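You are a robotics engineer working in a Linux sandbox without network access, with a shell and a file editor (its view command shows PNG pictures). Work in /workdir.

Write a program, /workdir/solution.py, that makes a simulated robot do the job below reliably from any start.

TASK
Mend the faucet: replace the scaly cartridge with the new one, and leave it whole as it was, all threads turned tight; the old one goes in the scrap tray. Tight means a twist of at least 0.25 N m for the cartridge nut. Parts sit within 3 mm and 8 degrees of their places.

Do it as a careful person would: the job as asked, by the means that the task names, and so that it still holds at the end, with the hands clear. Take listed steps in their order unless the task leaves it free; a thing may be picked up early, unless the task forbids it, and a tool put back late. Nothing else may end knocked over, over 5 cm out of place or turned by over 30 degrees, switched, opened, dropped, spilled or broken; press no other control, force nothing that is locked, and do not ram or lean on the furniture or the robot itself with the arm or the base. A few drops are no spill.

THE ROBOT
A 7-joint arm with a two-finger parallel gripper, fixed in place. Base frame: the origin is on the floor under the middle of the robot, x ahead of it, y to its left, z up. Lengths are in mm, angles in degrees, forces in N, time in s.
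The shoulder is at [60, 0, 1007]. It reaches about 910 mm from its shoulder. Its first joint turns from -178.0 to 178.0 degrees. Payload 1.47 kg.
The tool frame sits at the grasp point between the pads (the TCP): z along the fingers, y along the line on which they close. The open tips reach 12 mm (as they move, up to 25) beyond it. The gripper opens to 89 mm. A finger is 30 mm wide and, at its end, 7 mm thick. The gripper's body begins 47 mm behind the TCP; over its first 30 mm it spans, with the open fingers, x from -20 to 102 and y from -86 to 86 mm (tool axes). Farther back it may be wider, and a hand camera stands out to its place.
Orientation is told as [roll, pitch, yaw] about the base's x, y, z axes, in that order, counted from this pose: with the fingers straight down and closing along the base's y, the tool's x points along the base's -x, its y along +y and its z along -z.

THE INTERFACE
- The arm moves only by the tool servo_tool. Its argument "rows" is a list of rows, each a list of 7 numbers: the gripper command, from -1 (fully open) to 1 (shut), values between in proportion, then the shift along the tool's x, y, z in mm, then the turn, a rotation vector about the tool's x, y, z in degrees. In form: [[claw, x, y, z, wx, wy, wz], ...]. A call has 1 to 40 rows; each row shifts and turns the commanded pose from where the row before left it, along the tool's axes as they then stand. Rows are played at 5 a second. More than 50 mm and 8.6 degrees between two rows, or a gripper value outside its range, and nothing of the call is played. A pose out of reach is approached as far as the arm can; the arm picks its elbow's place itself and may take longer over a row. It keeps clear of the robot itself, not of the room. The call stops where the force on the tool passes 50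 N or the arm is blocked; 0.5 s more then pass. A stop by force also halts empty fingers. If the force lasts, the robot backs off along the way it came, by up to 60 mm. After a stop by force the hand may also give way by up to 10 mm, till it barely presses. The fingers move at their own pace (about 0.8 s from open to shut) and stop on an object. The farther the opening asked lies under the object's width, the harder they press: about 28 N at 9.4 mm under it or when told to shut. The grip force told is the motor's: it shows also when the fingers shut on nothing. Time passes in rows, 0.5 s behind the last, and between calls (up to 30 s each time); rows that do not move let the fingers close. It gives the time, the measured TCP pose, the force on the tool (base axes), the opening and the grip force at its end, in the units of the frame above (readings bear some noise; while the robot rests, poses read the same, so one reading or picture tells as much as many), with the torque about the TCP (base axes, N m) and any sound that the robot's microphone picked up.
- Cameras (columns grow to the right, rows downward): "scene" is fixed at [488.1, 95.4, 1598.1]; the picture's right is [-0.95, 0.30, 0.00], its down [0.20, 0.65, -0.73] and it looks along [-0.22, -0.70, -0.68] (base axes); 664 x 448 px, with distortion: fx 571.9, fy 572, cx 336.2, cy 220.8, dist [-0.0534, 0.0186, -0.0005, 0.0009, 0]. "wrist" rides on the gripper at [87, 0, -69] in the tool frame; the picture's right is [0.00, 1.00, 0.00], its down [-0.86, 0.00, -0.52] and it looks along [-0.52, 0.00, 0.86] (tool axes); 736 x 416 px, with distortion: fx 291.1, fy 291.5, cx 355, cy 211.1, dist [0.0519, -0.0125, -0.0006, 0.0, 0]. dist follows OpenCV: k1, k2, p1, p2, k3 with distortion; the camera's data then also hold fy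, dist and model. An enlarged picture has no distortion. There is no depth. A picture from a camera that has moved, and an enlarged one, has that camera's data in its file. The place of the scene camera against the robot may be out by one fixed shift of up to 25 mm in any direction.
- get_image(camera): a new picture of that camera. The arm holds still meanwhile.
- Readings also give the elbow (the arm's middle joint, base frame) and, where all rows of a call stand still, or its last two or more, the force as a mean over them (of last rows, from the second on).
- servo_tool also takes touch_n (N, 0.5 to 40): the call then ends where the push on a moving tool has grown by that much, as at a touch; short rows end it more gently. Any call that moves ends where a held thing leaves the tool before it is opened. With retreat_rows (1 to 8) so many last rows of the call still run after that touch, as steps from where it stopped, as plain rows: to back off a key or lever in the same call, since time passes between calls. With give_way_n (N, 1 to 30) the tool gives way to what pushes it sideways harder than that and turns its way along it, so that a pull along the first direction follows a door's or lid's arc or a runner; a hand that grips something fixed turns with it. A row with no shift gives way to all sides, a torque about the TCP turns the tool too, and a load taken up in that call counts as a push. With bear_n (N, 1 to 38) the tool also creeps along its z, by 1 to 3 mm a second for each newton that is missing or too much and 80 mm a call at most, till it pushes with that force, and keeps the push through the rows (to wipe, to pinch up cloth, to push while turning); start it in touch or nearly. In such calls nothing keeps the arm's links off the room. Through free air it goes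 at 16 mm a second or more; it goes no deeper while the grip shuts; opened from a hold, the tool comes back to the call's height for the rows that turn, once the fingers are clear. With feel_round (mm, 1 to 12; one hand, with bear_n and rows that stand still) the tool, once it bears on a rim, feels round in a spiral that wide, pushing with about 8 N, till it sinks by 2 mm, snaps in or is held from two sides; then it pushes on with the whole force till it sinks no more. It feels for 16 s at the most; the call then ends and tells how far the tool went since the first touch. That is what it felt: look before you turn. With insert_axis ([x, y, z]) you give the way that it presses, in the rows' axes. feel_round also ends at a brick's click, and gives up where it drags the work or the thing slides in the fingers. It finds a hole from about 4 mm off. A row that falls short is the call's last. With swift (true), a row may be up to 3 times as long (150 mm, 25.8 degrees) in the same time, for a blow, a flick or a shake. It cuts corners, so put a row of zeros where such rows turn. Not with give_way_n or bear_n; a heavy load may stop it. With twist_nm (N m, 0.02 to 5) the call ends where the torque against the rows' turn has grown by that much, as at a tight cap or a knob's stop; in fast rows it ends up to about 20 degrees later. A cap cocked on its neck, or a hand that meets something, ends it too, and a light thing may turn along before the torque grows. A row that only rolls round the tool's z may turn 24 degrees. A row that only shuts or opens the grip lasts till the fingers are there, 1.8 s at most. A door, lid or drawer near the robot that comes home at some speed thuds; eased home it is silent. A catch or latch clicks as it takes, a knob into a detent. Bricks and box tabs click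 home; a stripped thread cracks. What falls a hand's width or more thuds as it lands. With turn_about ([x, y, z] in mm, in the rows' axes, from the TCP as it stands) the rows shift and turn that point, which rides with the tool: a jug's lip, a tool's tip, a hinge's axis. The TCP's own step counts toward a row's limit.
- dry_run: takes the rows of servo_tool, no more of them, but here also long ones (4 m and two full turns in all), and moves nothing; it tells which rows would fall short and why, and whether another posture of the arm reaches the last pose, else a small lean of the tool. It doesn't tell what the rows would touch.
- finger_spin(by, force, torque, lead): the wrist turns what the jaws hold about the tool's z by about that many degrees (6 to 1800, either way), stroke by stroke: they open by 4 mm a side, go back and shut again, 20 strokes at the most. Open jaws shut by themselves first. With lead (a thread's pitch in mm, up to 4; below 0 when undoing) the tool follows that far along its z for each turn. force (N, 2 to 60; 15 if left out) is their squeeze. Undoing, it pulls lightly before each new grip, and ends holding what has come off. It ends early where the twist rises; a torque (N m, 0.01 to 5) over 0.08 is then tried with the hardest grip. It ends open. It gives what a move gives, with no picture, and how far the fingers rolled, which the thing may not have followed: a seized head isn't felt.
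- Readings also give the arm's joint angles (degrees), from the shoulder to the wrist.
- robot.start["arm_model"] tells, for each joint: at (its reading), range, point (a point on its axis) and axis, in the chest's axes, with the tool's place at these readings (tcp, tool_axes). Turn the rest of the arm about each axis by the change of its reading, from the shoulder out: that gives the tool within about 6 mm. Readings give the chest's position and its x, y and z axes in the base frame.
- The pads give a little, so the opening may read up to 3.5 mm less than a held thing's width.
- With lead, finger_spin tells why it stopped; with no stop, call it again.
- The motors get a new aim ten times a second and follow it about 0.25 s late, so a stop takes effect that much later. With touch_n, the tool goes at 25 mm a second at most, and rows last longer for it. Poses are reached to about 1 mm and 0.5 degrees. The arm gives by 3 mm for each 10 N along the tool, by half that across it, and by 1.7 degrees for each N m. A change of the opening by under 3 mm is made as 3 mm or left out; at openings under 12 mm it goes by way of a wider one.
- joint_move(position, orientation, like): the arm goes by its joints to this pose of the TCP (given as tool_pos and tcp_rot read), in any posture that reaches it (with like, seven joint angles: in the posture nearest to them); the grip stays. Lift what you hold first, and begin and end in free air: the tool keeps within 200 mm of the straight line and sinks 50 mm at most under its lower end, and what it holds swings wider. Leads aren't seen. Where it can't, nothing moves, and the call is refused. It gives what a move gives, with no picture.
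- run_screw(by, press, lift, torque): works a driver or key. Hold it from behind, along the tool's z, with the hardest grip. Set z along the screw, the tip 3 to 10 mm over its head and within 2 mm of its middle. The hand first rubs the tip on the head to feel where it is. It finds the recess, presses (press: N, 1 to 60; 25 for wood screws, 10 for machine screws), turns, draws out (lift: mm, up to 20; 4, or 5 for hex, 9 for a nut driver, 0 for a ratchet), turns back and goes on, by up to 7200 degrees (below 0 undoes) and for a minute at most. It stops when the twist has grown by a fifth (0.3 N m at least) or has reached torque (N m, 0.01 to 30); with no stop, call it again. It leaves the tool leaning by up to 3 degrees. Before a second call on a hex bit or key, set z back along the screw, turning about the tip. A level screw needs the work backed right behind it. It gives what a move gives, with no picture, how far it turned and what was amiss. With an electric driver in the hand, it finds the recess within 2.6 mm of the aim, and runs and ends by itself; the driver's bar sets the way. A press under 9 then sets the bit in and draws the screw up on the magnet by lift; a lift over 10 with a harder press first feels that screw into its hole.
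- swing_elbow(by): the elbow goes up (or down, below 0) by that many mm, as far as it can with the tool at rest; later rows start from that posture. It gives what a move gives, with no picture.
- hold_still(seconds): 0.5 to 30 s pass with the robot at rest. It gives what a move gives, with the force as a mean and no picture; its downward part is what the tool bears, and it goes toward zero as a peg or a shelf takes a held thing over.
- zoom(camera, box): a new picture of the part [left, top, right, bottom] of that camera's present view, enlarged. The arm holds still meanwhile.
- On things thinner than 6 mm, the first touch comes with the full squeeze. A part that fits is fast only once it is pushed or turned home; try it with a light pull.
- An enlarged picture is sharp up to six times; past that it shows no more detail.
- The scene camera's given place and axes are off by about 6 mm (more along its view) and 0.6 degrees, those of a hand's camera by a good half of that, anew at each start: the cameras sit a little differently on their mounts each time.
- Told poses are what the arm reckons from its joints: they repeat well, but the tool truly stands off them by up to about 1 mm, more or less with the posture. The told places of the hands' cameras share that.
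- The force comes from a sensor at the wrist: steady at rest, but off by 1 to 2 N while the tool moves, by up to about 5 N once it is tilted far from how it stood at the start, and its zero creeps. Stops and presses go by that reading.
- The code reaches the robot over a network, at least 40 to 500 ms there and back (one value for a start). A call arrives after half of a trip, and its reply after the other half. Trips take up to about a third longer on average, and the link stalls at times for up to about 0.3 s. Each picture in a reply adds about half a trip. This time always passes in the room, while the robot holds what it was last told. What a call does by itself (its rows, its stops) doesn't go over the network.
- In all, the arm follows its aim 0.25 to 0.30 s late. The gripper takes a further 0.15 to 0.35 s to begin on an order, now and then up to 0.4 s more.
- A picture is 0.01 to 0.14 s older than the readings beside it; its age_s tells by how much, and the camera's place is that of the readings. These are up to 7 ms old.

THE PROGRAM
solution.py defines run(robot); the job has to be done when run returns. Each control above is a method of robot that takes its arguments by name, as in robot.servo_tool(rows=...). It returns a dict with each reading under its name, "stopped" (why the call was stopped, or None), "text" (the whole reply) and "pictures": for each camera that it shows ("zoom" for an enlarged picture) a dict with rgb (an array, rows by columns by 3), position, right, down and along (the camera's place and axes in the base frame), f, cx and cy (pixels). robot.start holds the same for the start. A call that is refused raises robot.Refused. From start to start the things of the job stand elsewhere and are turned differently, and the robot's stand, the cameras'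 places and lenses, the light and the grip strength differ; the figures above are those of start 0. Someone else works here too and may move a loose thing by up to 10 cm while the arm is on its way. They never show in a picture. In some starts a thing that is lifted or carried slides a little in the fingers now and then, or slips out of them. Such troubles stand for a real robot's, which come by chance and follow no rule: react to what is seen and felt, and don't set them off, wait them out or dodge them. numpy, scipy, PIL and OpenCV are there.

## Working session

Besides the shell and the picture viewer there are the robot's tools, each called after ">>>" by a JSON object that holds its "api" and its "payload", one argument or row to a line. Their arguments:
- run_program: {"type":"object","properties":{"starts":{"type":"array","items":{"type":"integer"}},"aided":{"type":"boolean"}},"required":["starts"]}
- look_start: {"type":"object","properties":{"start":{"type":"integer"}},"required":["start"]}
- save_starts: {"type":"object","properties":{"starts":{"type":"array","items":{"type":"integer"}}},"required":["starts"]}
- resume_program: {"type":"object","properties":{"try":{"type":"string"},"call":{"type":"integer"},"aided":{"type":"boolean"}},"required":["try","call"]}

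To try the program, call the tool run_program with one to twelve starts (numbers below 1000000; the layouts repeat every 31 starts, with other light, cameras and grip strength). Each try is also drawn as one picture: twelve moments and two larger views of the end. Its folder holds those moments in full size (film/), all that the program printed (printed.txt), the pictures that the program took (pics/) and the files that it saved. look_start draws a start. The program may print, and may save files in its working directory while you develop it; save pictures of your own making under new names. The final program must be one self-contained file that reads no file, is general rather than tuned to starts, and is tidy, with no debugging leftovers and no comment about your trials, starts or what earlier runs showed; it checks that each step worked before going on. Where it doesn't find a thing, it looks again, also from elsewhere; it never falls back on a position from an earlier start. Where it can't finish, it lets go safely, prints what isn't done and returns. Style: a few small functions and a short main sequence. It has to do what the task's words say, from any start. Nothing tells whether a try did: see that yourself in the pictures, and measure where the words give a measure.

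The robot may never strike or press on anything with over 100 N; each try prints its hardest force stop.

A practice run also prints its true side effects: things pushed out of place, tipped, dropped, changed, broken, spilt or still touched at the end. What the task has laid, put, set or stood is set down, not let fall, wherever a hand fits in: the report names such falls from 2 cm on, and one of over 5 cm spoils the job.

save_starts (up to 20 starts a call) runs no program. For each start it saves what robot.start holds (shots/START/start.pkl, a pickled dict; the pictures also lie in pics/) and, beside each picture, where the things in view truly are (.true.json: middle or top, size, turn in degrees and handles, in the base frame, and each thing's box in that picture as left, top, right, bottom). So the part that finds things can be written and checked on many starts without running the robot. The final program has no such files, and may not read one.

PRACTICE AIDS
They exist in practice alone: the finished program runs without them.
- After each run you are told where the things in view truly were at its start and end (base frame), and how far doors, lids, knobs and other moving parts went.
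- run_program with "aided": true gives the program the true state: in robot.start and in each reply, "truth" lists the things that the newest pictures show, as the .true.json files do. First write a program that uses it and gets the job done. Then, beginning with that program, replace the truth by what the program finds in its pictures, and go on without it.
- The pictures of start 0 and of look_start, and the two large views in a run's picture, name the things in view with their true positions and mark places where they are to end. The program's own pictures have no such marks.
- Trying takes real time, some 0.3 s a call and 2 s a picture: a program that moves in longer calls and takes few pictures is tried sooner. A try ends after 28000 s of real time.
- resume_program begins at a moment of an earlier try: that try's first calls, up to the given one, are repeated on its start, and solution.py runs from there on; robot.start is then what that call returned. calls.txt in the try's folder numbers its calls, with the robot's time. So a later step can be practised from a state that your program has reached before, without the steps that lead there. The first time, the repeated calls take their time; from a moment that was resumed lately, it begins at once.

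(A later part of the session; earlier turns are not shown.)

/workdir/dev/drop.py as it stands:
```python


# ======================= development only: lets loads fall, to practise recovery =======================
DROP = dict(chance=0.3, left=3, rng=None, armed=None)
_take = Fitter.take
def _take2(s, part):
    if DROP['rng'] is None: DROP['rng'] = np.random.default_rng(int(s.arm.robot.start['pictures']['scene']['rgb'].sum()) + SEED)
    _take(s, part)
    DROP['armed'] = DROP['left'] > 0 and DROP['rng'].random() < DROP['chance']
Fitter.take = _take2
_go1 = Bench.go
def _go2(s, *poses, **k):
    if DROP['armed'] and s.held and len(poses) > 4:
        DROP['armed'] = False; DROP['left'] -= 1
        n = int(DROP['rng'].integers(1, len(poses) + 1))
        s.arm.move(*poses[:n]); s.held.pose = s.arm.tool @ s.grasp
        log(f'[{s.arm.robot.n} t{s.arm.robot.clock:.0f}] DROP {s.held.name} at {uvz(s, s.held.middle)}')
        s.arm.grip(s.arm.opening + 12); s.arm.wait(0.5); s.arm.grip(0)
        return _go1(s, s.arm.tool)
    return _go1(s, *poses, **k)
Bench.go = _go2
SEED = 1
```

```bash
cd /workdir && cat src/i_hands.py
```

```text
# ---------------------------------------------------------------- handling the parts

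def lean_for(grasp):
    """The tool's lean at which a part that is held like this stands upright."""
    return (np.degrees(np.arctan2(grasp[0, 2], -grasp[2, 2])) + 110) % 360 - 110


def grips(part):
    """Tool poses in which the pads would close on a part in any attitude.

    Each comes with how much higher it may be taken, and with a handicap if it is only a second choice.
    """
    axis, reach, has_lever = part.pose[:3, 2], finger_reach(part.span), part.period == 360
    waists = [(9, 15)] * bool(40 < slant(part.pose) < 168) + [(-4 if has_lever else 19, 0)] * part.lies
    for lean in (0, -10, 10, -22, 22, -35, 35):
        for (waist, handicap), yaw, roll in product(waists, (0, 180), (0, -25, 25)):
            across = shift(*apply(part.pose, waist * UP)) @ turn(roll, 0, heading(axis) + yaw)
            yield across @ turn(0, lean) @ FINGERS_DOWN @ shift(z=9 - reach), 6, handicap
        if not part.lies:
            end = shift(z=part.zone[0]) if axis[2] > 0 else shift(z=10.5) @ turn(180, 0, 90 * has_lever)
            for yaw in (0, 25, 155, 180, 205, 335) if has_lever else range(0, 360, part.period or 15):
                along = part.pose @ end @ turn(0, lean, yaw) @ FINGERS_DOWN @ shift(np.clip(lean / 3, -10, 10), 0, -reach)
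                yield along, np.ptp(part.zone) - 6 if axis[2] > 0 else 5, 10 * (has_lever and yaw % 180 > 0)


def likeness(tool, other):
    """Near 1 for two tool poses that put the fingers in the same places, near 0 for others."""
    gap = np.linalg.norm(place(tool) - place(other)) + 30 * np.linalg.norm(tool[:3, 2] - other[:3, 2])
    return np.exp(-(gap + 30 * np.linalg.norm(np.cross(tool[:3, 1], other[:3, 1]))) / 12)


class Fitter(Bench):
    """The steps of the job."""

    def plan_grip(self, part):
        """The best tool pose to grip a part in, the opening to come down with, and whether the hand has room there."""
        known = self.counter.relief(self.bodies(part), clutter=False)
        near = self.counter.relief(self.bodies(part), 12)
        plans = []
        for (tool, slack, handicap), play in product(grips(part), (16, 8)):
            opening = round(part.span + play)
            hand = hand_points(opening) + (0, 0, finger_reach(part.span) - finger_reach(opening))
            lift = max(0, self.counter.lift(known, apply(tool, hand)) + 2)
            tool = raised(tool, lift)
            points, lean = apply(tool, hand), lean_for(inv(tool) @ part.pose)
            faults = (max(0, lift - slack) + max(0, stretch(tool)) + max(0, abs(swing_of(tool)) - MOST_SWING)
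                      + 20 * part.shape.contains(apply(inv(part.pose), points)).any())
            cost = (lift - play + 0.3 * min(self.counter.lift(near, points), 40) + 0.6 * abs(lean) + 30 * abs(tool[2, 1])
                    + 4 * np.sqrt((self.counter.clutter[self.counter.cells(points)] > points[:, 2]).sum())
                    + 3 * abs(lean - np.clip(lean, *LEANS)) + 0.1 * max(0, stretch(raised(tool, 60)))
                    + 0.03 * abs(swing_of(tool) - swing_of(self.arm.tool)) + 0.03 * abs(swing_of(tool))
                    + handicap + 200 * sum(likeness(tool, failed) for failed in self.failed_grips))
            if part is self.handle:
                cost -= 4 * tool[:3, 0] @ part.pose[:3, 0]
            plans.append((100 * faults + cost, tool, opening, faults < 2))
        return min(plans, key=lambda plan: plan[0])[1:]

    def hover(self, part, tool):
        """A tool pose raised till the fingertips are over a part and the hand is over the clutter."""
        points = apply(tool, hand_points(round(part.span + 16)))
        lift = max(0, part.corners()[:, 2].max() + 18 - points[:, 2].min(), self.counter.lift(self.counter.clutter, points))
        return within_reach(raised(tool, lift))

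    def inspect(self, part):
        """Takes a close look at a part from where it would be gripped; tells whether it is there."""
        self.travel(self.hover(part, self.plan_grip(part)[0]))
        self.arm.grip(part.span + 30)
        if self.on_faucet(part):
            self.track_faucet(self.arm.look())
        view = self.arm.look(part.middle, 25 + 0.35 * part.shape.height)
        if self.on_faucet(part):
            self.measure_faucet(view, part)
        return self.measure(part, view)

    def find(self, part):
        """Measures a part's pose from close by, after a search if it is no longer where it was."""
        if part.pose is not None:
            if self.inspect(part):
                return
            part.lose()
        if not any(self.inspect(part) for _ in chain(self.leads(part), self.leads(part))):
            raise Missing(f'{part.name} was not found')

    def reach_for(self, part, above=0.0):
        """Closes the fingers on a part that has just been found."""
        tool, opening, has_room = self.plan_grip(part)
        if not has_room:
            raise Trouble(f'there is no room to grip {part.name}')
        tool, hover = raised(tool, above), self.hover(part, tool)
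        self.arm.grip(opening)
        if np.linalg.norm(hover - self.arm.tool) > 10 or abs(swing_of(hover) - swing_of(self.arm.tool)) > 20:
            self.travel(hover)
        self.go(hover, raised(tool, hover[2, 3] - tool[2, 3]))
        self.go(tool, step=5, touch_n=8)
        is_down = self.arm.tool[2, 3] < tool[2, 3] + 9
        if is_down:
            self.arm.grip(0)
        if not (is_down and -6 < self.arm.opening - part.span < 7):
            self.failed_grips.append(tool)
            raise Trouble(f'the fingers did not get hold of {part.name}')

    def take(self, part):
        """Grips a part, unscrews it if need be, and lifts it clear."""
        self.reach_for(part)
        self.grasp = inv(self.arm.tool) @ part.pose
        if part is self.nut and self.is_seated(part):
            self.unscrew()
        self.held, part.pose = part, self.arm.tool @ self.grasp
        if self.on_faucet(part):
            way, lift = part.pose[:3, 2], self.faucet_top() - part.corners()[:, 2].min()
        else:
            self.slide_clear()
            way, lift = UP, self.counter.lift(self.counter.relief(self.bodies(), 3, clutter=False), part.corners())
        self.go(within_reach(shift(*way * (max(lift, 0) + 10)) @ self.arm.tool), step=15)

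    def slide_clear(self):
        """Moves the held part sideways, if it is so near the faucet that it cannot be lifted straight up."""
        start = raised(self.arm.tool, 3)
        points = apply(start, self.load_points())
        relief = self.counter.relief([self.faucet.body], 8, clutter=False)
        ways = [turn(yaw=yaw)[:3, 0] for yaw in range(0, 360, 15)]
        for distance in range(0, 140, 7):
            hits = [sum(other.contains(apply(inv(pose), points + distance * way), 1).sum() for other, pose in self.bodies())
                    for way in ways]
            ways = [way for way, count in zip(ways, hits) if count <= min(hits)]
            way = min(ways, key=lambda way: self.counter.lift(relief, points + distance * way))
            if self.counter.lift(relief, points + distance * way) < SLAB_TOP + 5:
                if distance:
                    self.go(start, within_reach(shift(*distance * way) @ start), step=8, touch_n=10)
                return

    def height_of(self, part):
        return part.pose[2, 3] - self.faucet.pose[2, 3]

    def faucet_top(self):
        return max(thing.corners()[:, 2].max() for thing in (self.faucet, *self.mounted()))

    def unscrew(self):
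        stop = self.arm.spin(by=-1500, lead=-THREAD_PITCH)
        if 'come off' not in stop:
            raise Trouble(f'the cartridge nut did not come off ({stop})')
        self.arm.grip(0)

    def check_grasp(self):
        """Measures how the held part sits in the fingers, as it may have slid; gives the view."""
        part = self.held
        view = self.arm.look(part.middle - 8 * UP, 30 + 0.25 * part.shape.height)
        if self.measure(part, view):
            self.grasp = inv(self.arm.tool) @ part.pose
        return view

    def lower(self, tool):
        """Comes down to a pose till the load rests; tells how far above the pose that was."""
        self.go(raised(tool, -5), step=3, touch_n=4)
        return self.arm.tool[2, 3] - tool[2, 3]

    def let_go(self):
        """Opens the fingers and draws them up clear of whatever was between them."""
        part, self.held = self.held, None
        self.arm.grip(min(89, max(self.arm.opening, 25) + 14))
        back = self.arm.tool @ shift(z=-35 if part is None or slant(part.pose) > 10 else 0)
        self.go(within_reach(back), within_reach(back) if part is None else self.hover(part, back), step=10)

    def standing(self, point, swing):
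        """The tool pose that sets the held part down at a point, as upright as the hand can bring it."""
        tool = tool_at(point, swing, np.clip(lean_for(self.grasp), *LEANS))
        pose = tool @ self.grasp
        offset = point - apply(pose, self.held.shape.middle)
        lowest = min(self.held.corners(pose)[:, 2].min(), apply(tool, self.load_points())[:, 2].min())
        return shift(*offset[:2], point[2] - lowest) @ tool

    def free_spot(self):
        """The tool pose for setting the held part down with room around it, away from the edge and near at hand."""
        counter, load = self.counter, self.load_points()
        room, wide = counter.room(counter.relief(self.bodies())), counter.relief(self.bodies(), 20)

        def crowding(points):
            cells = counter.cells(points)
            return 150 * np.exp(-room[cells] / 20) + 150 * np.exp(-counter.edge[cells] / 45)

        spots = counter.points[::5, ::5].reshape(-1, 3)
        far = np.maximum(0, np.hypot(*(spots - SHOULDER)[:, :2].T) - 665)
        costs = 3 * far + 0.08 * (np.linalg.norm(spots - place(self.faucet.pose), axis=1)
                                  + np.linalg.norm((spots - self.held.middle)[:, :2], axis=1))
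        plans = []
        for k, swing in product(np.argsort(costs + 2 * crowding(spots))[:25], range(-120, 121, 30)):
            tool = self.standing(spots[k], swing)
            faults = (max(0, counter.lift(wide, apply(tool, load))) + max(0, stretch(raised(tool, 20)))
                      + max(0, abs(swing) - 135 + 1.3 * min(lean_for(self.grasp), LEANS[1])))
            cost = crowding(self.held.corners(tool @ self.grasp)).max() + 0.05 * abs(swing - swing_of(self.arm.tool))
            plans.append((costs[k] + cost + 10 * faults, tool))
        return min(plans, key=lambda plan: plan[0])[1]

    def set_aside(self):
        """Sets the held part down on a free spot of the counter, upright if possible."""
        self.check_grasp()
        tool = self.free_spot()
        self.travel(raised(tool, 22))
        self.check_grasp()
        tool = self.standing(self.held.middle * (1, 1, 0) + self.counter.level * UP, swing_of(tool))
        self.go(raised(tool, 10), step=10)
        self.lower(tool)
        self.let_go()

    def discard(self):
        """Sets the held part down in the tray, or aside for a new grip if it sits too crooked in the fingers."""
        self.check_grasp()
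        if abs(lean_for(self.grasp)) > 30:
            return self.set_aside()
        for _ in range(3):
            spot, relief = place(self.tray.pose) + 4 * UP, self.counter.relief(self.bodies(self.tray), 15)
            tool = min((within_reach(raised(self.standing(spot, swing), 40)) for swing in range(-120, 121, 30)),
                       key=lambda tool: max(0, self.counter.lift(relief, apply(tool, self.load_points())) + 40)
                       + 0.05 * abs(swing_of(tool) - swing_of(self.arm.tool)))
            foot = apply(tool @ self.grasp, self.held.shape.middle / 2)
            tool = within_reach(shift(*(spot - foot)[:2]) @ tool)
            self.travel(tool)
            if not self.see_tray(self.arm.look()):
                self.set_aside()
                return self.find_tray()
            if np.linalg.norm(place(self.tray.pose)[:2] - spot[:2]) < 14:
                break
        self.lower(raised(tool, spot[2] - self.held.corners(tool @ self.grasp)[:, 2].min() - 5))
        self.let_go()

    def seating(self, part):
        """The tool pose that holds a part on its seat, with the wrist turned as little as may be."""
        seat = raised(self.seat(part), THREAD_START - part.seat if part is self.nut else 0)
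        if part is self.handle:
            return seat @ turn(yaw=self.handle_turn) @ inv(self.grasp)
        relief, load = self.counter.relief([self.faucet.body], 10), hand_points(0)
        tools = [seat @ turn(yaw=heading((inv(seat) @ part.pose)[:3, 0]) + yaw) @ inv(self.grasp) for yaw in range(0, 360, 15)]
        return min(tools, key=lambda tool: abs(swing_of(tool) - swing_of(self.arm.tool))
                   + 5 * max(0, abs(swing_of(tool)) - 100) + 20 * max(0, stretch(raised(tool, 60))))

    def mount(self):
        """Brings the held part onto its seat, or sets it aside if it sits too crooked in the fingers for that."""
        part = self.held
        self.check_grasp()
        for attempt in range(4):
            tool = self.seating(part)
            clear = self.faucet_top() + 8 - (tool @ self.grasp)[2, 3]
            relief = self.counter.relief([thing.body for thing in (self.faucet, *self.mounted())])
            short = max(0, self.counter.lift(relief, apply(tool, hand_points(round(part.width + 6)))) + 1.5)
            if abs(lean_for(self.grasp)) > 25 or short > 16 or stretch(raised(tool, clear)) > 8:
                break
            if attempt == 0:
                self.travel(raised(tool, clear))
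                self.track_faucet(self.arm.look())
            else:
                self.go(raised(tool, clear), step=10)
            self.measure_faucet(self.check_grasp(), part)
            error = place(inv(self.seat(part)) @ part.pose)
            if np.hypot(*error[:2]) > 3 or slant(part.pose) > 4:
                continue
            tool = self.seating(part)
            self.go(raised(tool, clear - 3), step=5)
            if self.lower(raised(tool, short + 5 if short > 3 else 0)) > 4:
                self.arm.feel_round()
            if self.arm.tool[2, 3] < tool[2, 3] + short + 4:
                self.let_go()
                part.pose = tool @ self.grasp
                return
            self.go(raised(self.arm.tool, tool[2, 3] + clear - self.arm.tool[2, 3]), step=10)
        self.set_aside()

    # ------------------------------------------------------------ steps with their checks

    def is_off(self, part):
        return not self.on_faucet(part)

    def in_tray(self, part):
        x, y, z = apply(inv(self.tray.pose), part.middle)
        return abs(x) < 42 and abs(y) < 38 and z < 55

    def is_seated(self, part):
        offset = inv(self.seat(part)) @ part.pose
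        highest = 4.5 + (THREAD_START - part.seat if part is self.nut else 0)
        turned = abs(wrap(heading(offset[:3, 0]) - self.handle_turn)) if part is self.handle else 0
        return np.hypot(*offset[:2, 3]) < 2.8 and -4 < offset[2, 3] < highest and slant(offset) < 6 and turned < 4

    def transfer(self, part, deliver, done):
        """Tells whether a part is seen where it belongs; if it is not, takes it there."""
        self.find(part)
        if done(part):
            return True
        self.take(part)
        deliver()
        return False

    def prepare(self):
        self.set_up()
        self.find(self.new)
        self.counter.forget(self.new.body, 30)
        return True

    def take_off(self, part):
        return self.transfer(part, self.set_aside, self.is_off)

    def scrap(self, part):
        return self.transfer(part, self.discard, self.in_tray)

    def put_on(self, part):
        return self.transfer(part, self.mount, self.is_seated)

    def screw_on(self, nut):
        """Puts the nut on and screws it down till it takes well over the twist that counts as tight."""
        if not self.put_on(nut):
            return False
        self.reach_for(nut, 1)
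        tight = 'torque asked for' in self.arm.spin(by=900, lead=THREAD_PITCH, torque=0.4)
        nut.pose = raised(nut.pose, nut.seat - self.height_of(nut))
        self.let_go()
        self.find(nut)
        return tight and self.is_seated(nut) and self.height_of(nut) < nut.seat + 3

    def snap_on(self, ring):
        """Puts the cover ring on and pushes it home with the fingertips: till it snaps in, or three times firmly."""
        for force in (24, 30, 36):
            if not self.put_on(ring):
                return False
            top = ring.corners()[:, 2].max()
            tool = tool_at(ring.middle * (1, 1, 0) + (top + finger_reach(31)) * UP, swing_of(self.arm.tool))
            self.go(raised(tool, 18))
            self.arm.grip(31)
            self.go(raised(tool, 4), step=10)
            self.go(raised(tool, -32), step=1.5, touch_n=force)
            snapped = 'snap' in self.arm.reply['text']
            self.go(raised(tool, 40), step=15)
            if snapped:
                return True
        return self.put_on(ring)

    def recover(self):
        """Frees the hand after a step that failed. A load is set down on a free spot, or else right where it is."""
        with suppress(Trouble):
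            if self.held:
                return self.set_aside()
        with suppress(Trouble):
            if self.held:
                self.lower(raised(self.arm.tool, self.counter.level - self.held.corners()[:, 2].min()))
        with suppress(Trouble):
            self.let_go()

    def persist(self, step, *things):
        """Repeats a step till it tells that it is done. Gives the reason if that never happens."""
        reason = 'it did not hold'
        for _ in range(12):
            try:
                if step(*things):
                    return None
            except Trouble as trouble:
                reason = trouble
                self.recover()
            except Missing as missing:
                return missing
        return reason


def run(robot):
    fitter = Fitter(Arm(robot))
    handle, ring, nut, old, new = fitter.parts
    steps = [('find the faucet, the scrap tray and the new cartridge', fitter.prepare),
             ('take off the handle', fitter.take_off, handle),
             ('take off the cover ring', fitter.take_off, ring),
             ('unscrew the cartridge nut', fitter.take_off, nut),
             ('put the old cartridge in the tray', fitter.scrap, old),
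             ('put in the new cartridge', fitter.put_on, new),
             ('screw the nut tight', fitter.screw_on, nut),
             ('snap the cover ring on', fitter.snap_on, ring),
             ('put the handle on', fitter.put_on, handle),
             ('see that the old cartridge is still in the tray', fitter.scrap, old)]
    for k, (_, *step) in enumerate(steps):
        reason = fitter.persist(*step)
        if reason:
            print(f'Stopped: {reason}. Not done:', '; '.join(name for name, *_ in steps[k:]))
            break
    else:
        print('The faucet is mended and the old cartridge is in the scrap tray.')
    fitter.arm.move(within_reach(raised(fitter.arm.tool, 70)))
```

```bash
cd /workdir && cat src/d_survey.py src/e_model.py src/f_parts.py src/g_counter.py; sh dev/mk.sh dev/drop.py
```

```text
# ---------------------------------------------------------------- survey

def speckled_spots(view, level):
    """The places within reach that look most like granite, if they lie at that level; best first."""
    grey = np.log(view.rgb.mean(axis=2, dtype=np.float32) + 20)
    grain = cv2.blur(np.abs(grey - cv2.GaussianBlur(grey, (0, 0), 2)), (5, 5))
    grain = cv2.GaussianBlur(cv2.erode(grain, np.ones((9, 9), np.uint8)), (0, 0), 12)
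    points = view.on_level(view.pixels(), level)
    grain[np.linalg.norm(points - SHOULDER, axis=2) > 850] = 0
    while grain.max() > 0:
        spot = points[np.unravel_index(grain.argmax(), grain.shape)]
        grain[np.linalg.norm(points - spot, axis=2) < 150] = 0
        yield spot


def find_dots(view, near):
    """The pixels of the red and the blue dot on the handle, or None."""
    size, expected = 5 * view.scale(near), view.project(near)
    round_ones = [[blob for blob in view.blobs(colour) if 0.1 < blob[1] / size ** 2 < 2.5]
                  for colour in ('red', 'blue')]
    pairs = [np.array([red, blue]) for red, a in round_ones[0] for blue, b in round_ones[1]
             if 0.5 < a / b < 2 and 1.1 < np.linalg.norm(red - blue) / (a * b) ** 0.25 < 3.6]
    return min(pairs, key=lambda pair: np.linalg.norm(pair[0] - expected), default=None)


def calibrate(sightings, guess):
    """The dots' places and the hand camera's true seat that fit all sightings, and the misfit in mm."""
    def misfit(values):
        errors = []
        for view, pixels in sightings:
            view.remount(twist(values[6:]))
            errors.append(np.cross(guess + values[:6].reshape(2, 3) - view.eye, view.rays(pixels)))
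        return np.r_[np.ravel(errors), 0.2 * values[6:] / [3, 3, 3, 0.4, 0.4, 0.4]]

    values = least_squares(misfit, np.zeros(12)).x
    values = least_squares(misfit, values, loss='cauchy', f_scale=0.5).x
    return guess + values[:6].reshape(2, 3), twist(values[6:]), np.median(np.abs(misfit(values)[:-6]))


def sight_handle(arm, slab):
    """Looks at a slab from high up, from several sides; gives the rough place of the dots on the handle."""
    sightings = []
    for swing in (-60, 60, 0, -110, 110):
        arm.move(within_reach(tool_at(slab + 280 * UP, swing, 10)))
        slab = next(speckled_spots(arm.look(), slab[2]))
        view = arm.look(slab + 140 * UP, 80)
        pixels = find_dots(view, slab + 140 * UP)
        if pixels is None:
            continue
        for earlier in sightings:
            dots, _, error = calibrate([earlier, (view, pixels)], slab)
            if error < 1 and 7 < np.linalg.norm(dots[0] - dots[1]) < 13:
                return dots.mean(axis=0)
        sightings.append((view, pixels))
    return None


def survey(arm):
    """Finds the handle and calibrates the hand camera on it. Gives its dots and views of the counter."""
    scene = View(arm.robot.start['pictures']['scene'])
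    for slab in speckled_spots(scene, SHOULDER[2] - 150):
        arm.unwind(slab)
        top = sight_handle(arm, slab)
        if top is not None:
            break
    else:
        raise Missing('the faucet was not found')
    sightings, views = [], []
    for swing, height, lean in ((135, 45, 0), (90, 100, 0), (45, 45, 0), (0, 70, 30), (0, 100, 0),
                                (-45, 45, 0), (-90, 100, 0), (-135, 45, 0)):
        arm.move(within_reach(tool_at(top + height * UP, swing, lean)))
        views.append(arm.look())
        close = arm.look(top, 35)
        pixels = find_dots(close, top)
        if pixels is not None:
            sightings.append((close, pixels))
    dots, arm.mount, error = calibrate(sightings, top)
    if len(sightings) < 4 or error > 1:
        raise Trouble('the hand camera could not be calibrated')
    for view in views:
        view.remount(arm.mount)
    return dots, views


# ---------------------------------------------------------------- shapes and their fitting to pictures

def line_points(start, end, gap=2.0):
    """Points along a straight edge, each with the edge's direction."""
    count = max(1, round(np.linalg.norm(end - start) / gap))
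    shares = (np.arange(count)[:, None] + 0.5) / count
    return np.c_[start + shares * (end - start), np.tile(unit(end - start), (count, 1))]


def circle_points(radius, z, x=0.0, y=0.0, gap=2.0):
    angles = np.linspace(0, 2 * np.pi, max(8, round(2 * np.pi * radius / gap)), endpoint=False)
    cos, sin = np.cos(angles), np.sin(angles)
    return np.c_[x + radius * cos, y + radius * sin, z + 0 * cos, -sin, cos, 0 * cos]


class Shape:
    """A turned body about z, by its outer and inner profiles of (radius, z), with prisms (two rims each) added.

    marks are further lines on it; soft lists the heights of corners that are too round to show as an edge.
    """

    def __init__(self, outer, inner=(), prisms=(), marks=(), soft=()):
        self.outer, self.inner = np.array(outer, float), np.array(inner, float).reshape(-1, 2)
        edges = [circle_points(radius, z) for radius, z in (*outer, *inner) if radius > 0 and z not in soft] + list(marks)
        prisms = [np.array(prism, float) for prism in prisms]
        for prism in prisms:
            edges += [line_points(*ends) for ends in zip(*prism)]
            edges += [line_points(*ends) for rim in prism for ends in zip(rim, np.roll(rim, 1, axis=0))]
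        self.faces = [np.unique(ConvexHull(prism.reshape(-1, 3)).equations.round(4), axis=0) for prism in prisms]
        self.edges = np.concatenate(edges)
        self.height = self.edges[:, 2].max()
        self.middle = self.height / 2 * UP

    def contains(self, points, margin=0.25):
        radius, z = np.hypot(points[..., 0], points[..., 1]), points[..., 2]
        solid = radius < np.interp(z, *self.outer.T[::-1], left=0, right=0) - margin
        for faces in self.faces:
            solid |= (points @ faces[:, :3].T + faces[:, 3]).max(axis=-1) < -margin
        if len(self.inner):
            solid &= radius > np.interp(z, *self.inner.T[::-1], left=-1, right=-1) + margin
        return solid

    @cached_property
    def filling(self):
        """Points in the body, close enough together to cover the cells of the counter's map."""
        low, high = self.edges[:, :3].min(axis=0), self.edges[:, :3].max(axis=0)
        points = np.mgrid[tuple(slice(a, b, 1.9) for a, b in zip(low, high))].reshape(3, -1).T
        return np.r_[points[self.contains(points, 0)], self.edges[:, :3]]

    def outline(self, eye):
        """The edges and the flanks that show as seen from the eye, be they hidden or not."""
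        lines, across = [self.edges], max(np.hypot(eye[0], eye[1]), 1e-3)
        for (r0, z0), (r1, z1) in zip(self.outer, self.outer[1:]):
            if z1 - z0 > 3 and abs(r1 - r0) < 1 and across > r0 > 0:
                for angle in np.arctan2(eye[1], eye[0]) + np.array([-1, 1]) * np.arccos(r0 / across):
                    side = np.array([np.cos(angle), np.sin(angle), 0])
                    lines.append(line_points(r0 * side + z0 * UP, r1 * side + z1 * UP, 1.5))
        return np.concatenate(lines)


def in_sight(points, view, bodies):
    """Which points are hidden by none of the (shape, pose) bodies."""
    sight = points[:, None] + unit(view.eye - points)[:, None] * np.geomspace(0.9, 100, 36)[:, None]
    seen = np.ones(len(points), bool)
    for shape, pose in bodies:
        seen[seen] = ~shape.contains(apply(inv(pose), sight[seen])).any(axis=1)
    return seen


def visible_edges(bodies, view, others=()):
    """Points and directions, in the base frame, of the bodies' edges that a view should show."""
    points, tangents = [], []
    for shape, pose in bodies:
        outline = shape.outline(apply(inv(pose), view.eye))
        points.append(apply(pose, outline[:, :3]))
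        tangents.append(outline[:, 3:] @ pose[:3, :3].T)
    points, tangents = np.concatenate(points), np.concatenate(tangents)
    # Foreshortened edges are thinned out, so that each counts by its length in the picture.
    seen = np.linalg.norm(np.cross(unit(view.eye - points), tangents), axis=1) > np.arange(len(points)) * 0.618 % 1
    seen[seen] = in_sight(points[seen], view, (*bodies, *others))
    return points[seen], tangents[seen]


def edge_offsets(view, points, tangents):
    """For model edge points: the way across each edge, the offset to the picture's edge and the gap, in mm."""
    across, pixel = unit(np.cross(points - view.eye, tangents)), 1 / view.scale(points.mean(axis=0))
    layers, gaps = view.directions(points, tangents), []
    for side in (-1, 0, 1):
        column, row = view.project(points + side * pixel * across).T
        gaps.append(map_coordinates(view.gaps, [layers, row, column], order=1, mode='nearest'))
    return across, (gaps[0] - gaps[2]) / 4 * pixel, np.sqrt(gaps[1]) * pixel, pixel


def refine(bodies, views, spread, coarse=3.0, others=()):
    """Moves bodies as one till their edges lie on those in the views. Gives the motion and the share that fits.

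    spread tells how far they may be off: in x, y and z, and turned about these axes.
    """
    middle = apply(bodies[0][1], bodies[0][0].middle)
    motion, total = np.eye(4), np.zeros(6)
    stiffness = np.diag(np.asarray(spread, float) ** -2)
    for stage, blur in enumerate(np.repeat(np.geomspace(coarse, 0.3, 5), 4)):
        if stage % 8 == 0:
            moved = [(shape, motion @ pose) for shape, pose in bodies]
            edges, since = [visible_edges(moved, view, others) for view in views], inv(motion)
        matrix, vector, hits, count = stiffness.copy(), -stiffness @ total, 0.0, 0.0
        for view, (points, tangents) in zip(views, edges):
            points, tangents = apply(motion @ since, points), tangents @ (motion @ since)[:3, :3].T
            seen = view.sample(view.unhidden, view.project(points))
            count += max(seen.sum(), 0.5 * len(points), 80)
            if seen.any():
                across, offset, gap, pixel = edge_offsets(view, points[seen], tangents[seen])
                width = max(blur, pixel)
                weights = np.exp(-0.5 * (gap / width) ** 2)
                slope = np.c_[across, np.radians(np.cross(points[seen] - middle - total[:3], across))]
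                matrix += slope.T * weights @ slope / (4 * width ** 2)
                vector += slope.T * weights @ offset / (4 * width ** 2)
                hits += weights.sum()
        total += np.linalg.solve(matrix, vector)
        motion = shift(*middle) @ twist(total) @ shift(*-middle)
    return motion, hits / count


def scan(part, view, attitudes, points, others):
    """Tries a part in all attitudes at all points. Gives its likeliest poses, refined, with their fits; best first."""
    scale = view.scale(points.mean(axis=0))
    near = np.exp(-view.gaps / (2 * (3 * scale) ** 2))
    near -= 0.8 * np.array([cv2.blur(layer, (int(30 * scale) + 1,) * 2) for layer in near])
    near *= view.unhidden
    tiles = np.unique((points[:, :2] - points[:, :2].min(axis=0)) // 130, axis=0, return_inverse=True)[1].ravel()
    tried = []
    for attitude, tile in product(attitudes, np.unique(tiles)):
        spots = points[tiles == tile]
        pose, moves = shift(*spots.mean(axis=0)) @ attitude, (spots - spots.mean(axis=0))[:, None]
        edges, tangents = visible_edges([(part.shape, pose)], view)
        edges, tangents = edges[::len(edges) // 70 + 1], tangents[::len(edges) // 70 + 1]
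        scores = view.sample(near, view.project(edges + moves), view.directions(edges, tangents)).mean(axis=1)
        for colour, marks in part.colours.items():
            scores += 0.2 * view.sample(view.colours[colour], view.project(apply(pose, marks) + moves)).mean(axis=1)
        tried.append((scores.max(), shift(*moves[scores.argmax(), 0]) @ pose))
    tried.sort(key=lambda entry: -entry[0])
    return sorted((settle(part, pose, view, others) for _, pose in tried[:14]), key=lambda entry: -entry[0])


def settle(part, pose, view, others):
    """How well a part fits a view near a pose, and where exactly."""
    motion, fit = refine([(part.shape, pose)], [view], (5, 5, 4, 10, 10, 15), others=others)
    return fit, motion @ pose


# ---------------------------------------------------------------- the parts of the faucet

def bar(x0, x1, half, bottom, top, rise=0.0):
    return [[(x, -half, bottom + z), (x, half, bottom + z), (x, half, top + z), (x, -half, top + z)]
            for x, z in ((x0, 0), (x1, rise))]


def hexagon(corner, bottom, top):
    return [[(*(corner * turn(yaw=angle)[:2, 0]), z) for angle in range(0, 360, 60)] for z in (bottom, top)]


DOTS = np.array([5.9, 0.0, 26.7])
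HANDLE_SHAPE = Shape([(21.8, 0.4), (21.8, 20.3), (20.5, 24.3), (0, 27)], [(5.5, 0.4), (5.5, 19)],
                     [bar(19, 87, 9.4, 15.3, 22.2, 7.1)], [circle_points(2.45, DOTS[2], DOTS[0], y) for y in (-4.9, 4.9)])
RING_SHAPE = Shape([(24.1, 0.2), (24.3, 11.8), (23.85, 15.6)], [(22, 0.2), (22, 12.8), (13.1, 12.9), (13, 15.6)])
NUT_SHAPE = Shape([(18.9, 0.2), (18.9, 8.8)], [(13.5, 0.2), (12.9, 20.1)], [hexagon(20.5, 9.2, 20.1)])
CARTRIDGE_SHAPE = Shape([(17.3, 1.8), (17.3, 8), (17.3, 32.6), (12.4, 32.7), (12.4, 55.5), (11.3, 56.5), (4.9, 56.6),
                         (4.9, 79), (4, 79.9)], soft=(55.5, 79))
NECK = [(23.9, 122), (23.5, 132)], [(17.6, 88), (17.6, 121), (19, 122), (19.4, 131), (20.4, 132)]
NECK_SHAPE = Shape([(23.9, 100), *NECK[0]], NECK[1], soft=(88, 100))
BODY_SHAPE = Shape([(23.9, 33), *NECK[0]], NECK[1], [bar(22, 111, 11, 71, 85.5, 15), bar(-60, 110, 60, 0, 28)])
TRAY_SHAPE = Shape([(0, 0), (0, 1)], prisms=[bar(-50, 50, 45, 0, 4), bar(-50, -46, 45, 0, 22), bar(46, 50, 45, 0, 22),
                                             *(np.add(bar(-50, 50, 2, 0, 22), (0, y, 0)) for y in (-43, 43))])
SLAB_TOP, THREAD_START, THREAD_PITCH = 28.0, 130.0, 1.5


class Part:
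    """A loose thing and its last known pose.

    seat: its height on the faucet; width and zone: what the pads close on, and between which heights;
    period: the turn about its axis after which it looks the same (0 if round); rests: rolls in which it can lie.
    """

    def __init__(self, name, shape, seat=0.0, width=0.0, zone=(0, 0), period=0, rests=(0,), **colours):
        self.name, self.shape, self.seat, self.width, self.zone = name, shape, seat, width, zone
        self.period, self.rests, self.pose, self.last_seen = period, rests, None, None
        self.colours = {colour: circle_points(*ring, gap=12)[:, :3] for colour, ring in colours.items()}

    @property
    def body(self):
        return self.shape, self.pose

    @property
    def middle(self):
        return apply(self.pose, self.shape.middle)

    @property
    def lies(self):
        return bool(abs(self.pose[2, 2]) < 0.77)

    @property
    def span(self):
        """The width between the pads when it is gripped in its present attitude."""
        return self.width if self.pose[2, 2] > 0.77 else max(self.width, 2 * self.shape.outer[0, 0])

    def lose(self):
        self.last_seen, self.pose = self.middle, None

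    def corners(self, pose=None):
        return apply(self.pose if pose is None else pose, self.shape.edges[:, :3])

    def lying_attitudes(self):
        """The ways in which it can rest on a level surface, with its middle over the origin."""
        for roll in self.rests:
            rest = turn(roll) @ shift(*-self.shape.middle)
            rest = raised(rest, -self.corners(rest)[:, 2].min())
            for yaw in range(0, 360 if roll % 180 else self.period or 1, 15):
                yield turn(yaw=yaw) @ rest

    def crooked_attitudes(self):
        """Attitudes near its last one, about its middle."""
        last = shift(*-self.middle) @ self.pose
        tilts = [np.eye(4)] + [turn(yaw=way) @ turn(tilt) @ turn(yaw=-way)
                               for tilt in (14, 28, 44) for way in range(0, 360, 45)]
        spins = range(0, self.period or 1, 15)
        return [tilt @ last @ turn(yaw=spin) for tilt, spin in product(tilts, spins)
                if spin < 60 and self.period < 360 or spin == 0 or tilt is tilts[0]]


def make_parts():
    return (Part('the handle', HANDLE_SHAPE, 149.5, 43.7, (2, 21), 360, (0, 180, 90, -90)),
            Part('the cover ring', RING_SHAPE, 132, 48.8, (2, 15), 0, (0, 180, 90)),
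            Part('the cartridge nut', NUT_SHAPE, 122.5, 35.7, (10, 20), 60, (0, 180, 95), brass=(16, 12)),
            Part('the old cartridge', CARTRIDGE_SHAPE, 90.4, 24.8, (34, 55), 0, (0, 90), brass=(2, 72)),
            Part('the new cartridge', CARTRIDGE_SHAPE, 90.4, 24.8, (34, 55), 0, (0, 90), brass=(2, 72), blue=(14, 20)))


# ---------------------------------------------------------------- the counter

def plain_counter(view, faucet):
    """The pixels of bare counter: smooth, colourless and joined to the faucet's surroundings."""
    colours = np.log(cv2.GaussianBlur(view.rgb, (0, 0), 1.3) / view.tint + 15).astype(np.float32)
    slope = np.hypot(cv2.Sobel(colours, -1, 1, 0), cv2.Sobel(colours, -1, 0, 1)).max(axis=2)
    plain = (slope < 0.17) & (np.ptp(colours, axis=2) < 0.25) & view.unhidden
    plain = cv2.morphologyEx(plain.astype(np.uint8), cv2.MORPH_OPEN, np.ones((7, 7), np.uint8))
    count, labels = cv2.connectedComponents(plain, connectivity=4)
    around = view.sample(labels, view.project(apply(faucet, circle_points(125, 0, 24)[:, :3])))
    return ((np.bincount(around, minlength=count) >= 12) & (np.arange(count) > 0))[labels]


def speckles(view, faucet, margin=0):
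    """The pattern that a view shows in the plane of the slab's top: one pixel a mm, along the faucet's axes."""
    x, y = np.meshgrid(np.arange(-57 - margin, 108 + margin), np.arange(-57 - margin, 58 + margin))
    pixels = view.project(apply(faucet, np.dstack([x, y, 0 * x + SLAB_TOP]))).astype(np.float32)
    grey = cv2.remap(np.log(view.rgb.mean(axis=2, dtype=np.float32) + 20), pixels, None, cv2.INTER_LINEAR)
    grain = cv2.GaussianBlur(grey, (0, 0), 1) - cv2.GaussianBlur(grey, (0, 0), 3)
    return np.tanh(grain / 0.06) * view.sample(view.unhidden, pixels)


def match_slab(view, faucet, pattern):
    """How well the slab's pattern is found again in a view, and the faucet's pose then."""
    def attempt(pose, margin):
        scores = cv2.matchTemplate(speckles(view, pose, margin), pattern, cv2.TM_CCORR) / np.square(pattern).sum()
        row, column = np.unravel_index(scores.argmax(), scores.shape)
        return scores.max(), pose @ shift(column - margin, row - margin)

    _, pose = max((attempt(faucet @ turn(yaw=yaw), 110) for yaw in np.arange(-30, 31, 1.5)), key=lambda entry: entry[0])
    return max((attempt(pose @ turn(yaw=yaw), 3) for yaw in np.arange(-1, 1.1, 0.25)), key=lambda entry: entry[0])


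def disc(radius):
    return cv2.getStructuringElement(cv2.MORPH_ELLIPSE, (2 * round(radius / Counter.CELL) + 1,) * 2)


class Counter:
    """A map of the counter around the faucet: how far its edge is, and how high other things stand on it."""

    CELL, SIZE = 3.0, 340

    def __init__(self, views, faucet):
        self.level = faucet[2, 3]
        self.corner = place(faucet) - np.array([1, 1, 0]) * self.CELL * self.SIZE / 2
        self.points = self.corner + self.CELL * np.mgrid[:self.SIZE, :self.SIZE, :1].transpose(1, 2, 3, 0)[:, :, 0]
        masks = [plain_counter(view, faucet) for view in views]

        def votes(height):
            return sum(view.sample(mask, view.project(self.points + height * UP)).astype(int)
                       for view, mask in zip(views, masks))

        sure = cv2.morphologyEx((votes(0) >= 3).astype(np.uint8), cv2.MORPH_OPEN, disc(9))
        if not sure.any():
            raise Trouble('the counter was not made out')
        outline = cv2.fillConvexPoly(np.zeros_like(sure), cv2.convexHull(cv2.findNonZero(sure)), 1)
        self.edge = cv2.distanceTransform(outline, cv2.DIST_L2, 5) * self.CELL
        # Behind the faucet the counter is taken to go on out of sight, with things standing on it.
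        self.area = (self.edge > 12) | (np.linalg.norm(self.points - SHOULDER, axis=2)
                                        > np.linalg.norm(place(faucet) - SHOULDER) + 60)
        solid = self.area & (cv2.morphologyEx((votes(0) < 2).astype(np.uint8), cv2.MORPH_OPEN, disc(5)) > 0)
        self.clutter = np.full(solid.shape, self.level, np.float32)
        for height in range(15, 130, 15):
            self.clutter[solid] = self.level + height
            solid &= votes(height) == 0

    def cells(self, points):
        cells = np.clip((points[..., :2] - self.corner[:2]) / self.CELL + 0.5, 0, self.SIZE - 1).astype(int)
        return cells[..., 0], cells[..., 1]

    def relief(self, bodies, margin=0, clutter=True):
        """The height of everything over each cell, with all things grown sideways by a margin."""
        relief = self.clutter.copy() if clutter else np.full_like(self.clutter, self.level)
        for shape, pose in bodies:
            points = apply(pose, shape.filling)
            np.maximum.at(relief, self.cells(points), points[:, 2].astype(np.float32))
        return cv2.dilate(relief, disc(margin))

    def forget(self, body, margin):
        """Takes a known thing out of the clutter."""
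        self.clutter[self.relief([body], margin, clutter=False) > self.level + 1] = self.level

    def room(self, relief):
        """Each cell's distance to the nearest thing."""
        return cv2.distanceTransform((relief < self.level + 3).astype(np.uint8), cv2.DIST_L2, 5) * self.CELL

    def lift(self, relief, points):
        """How far points have to rise to be clear of a relief."""
        return (relief[self.cells(points)] - points[..., 2]).max(axis=-1)
```

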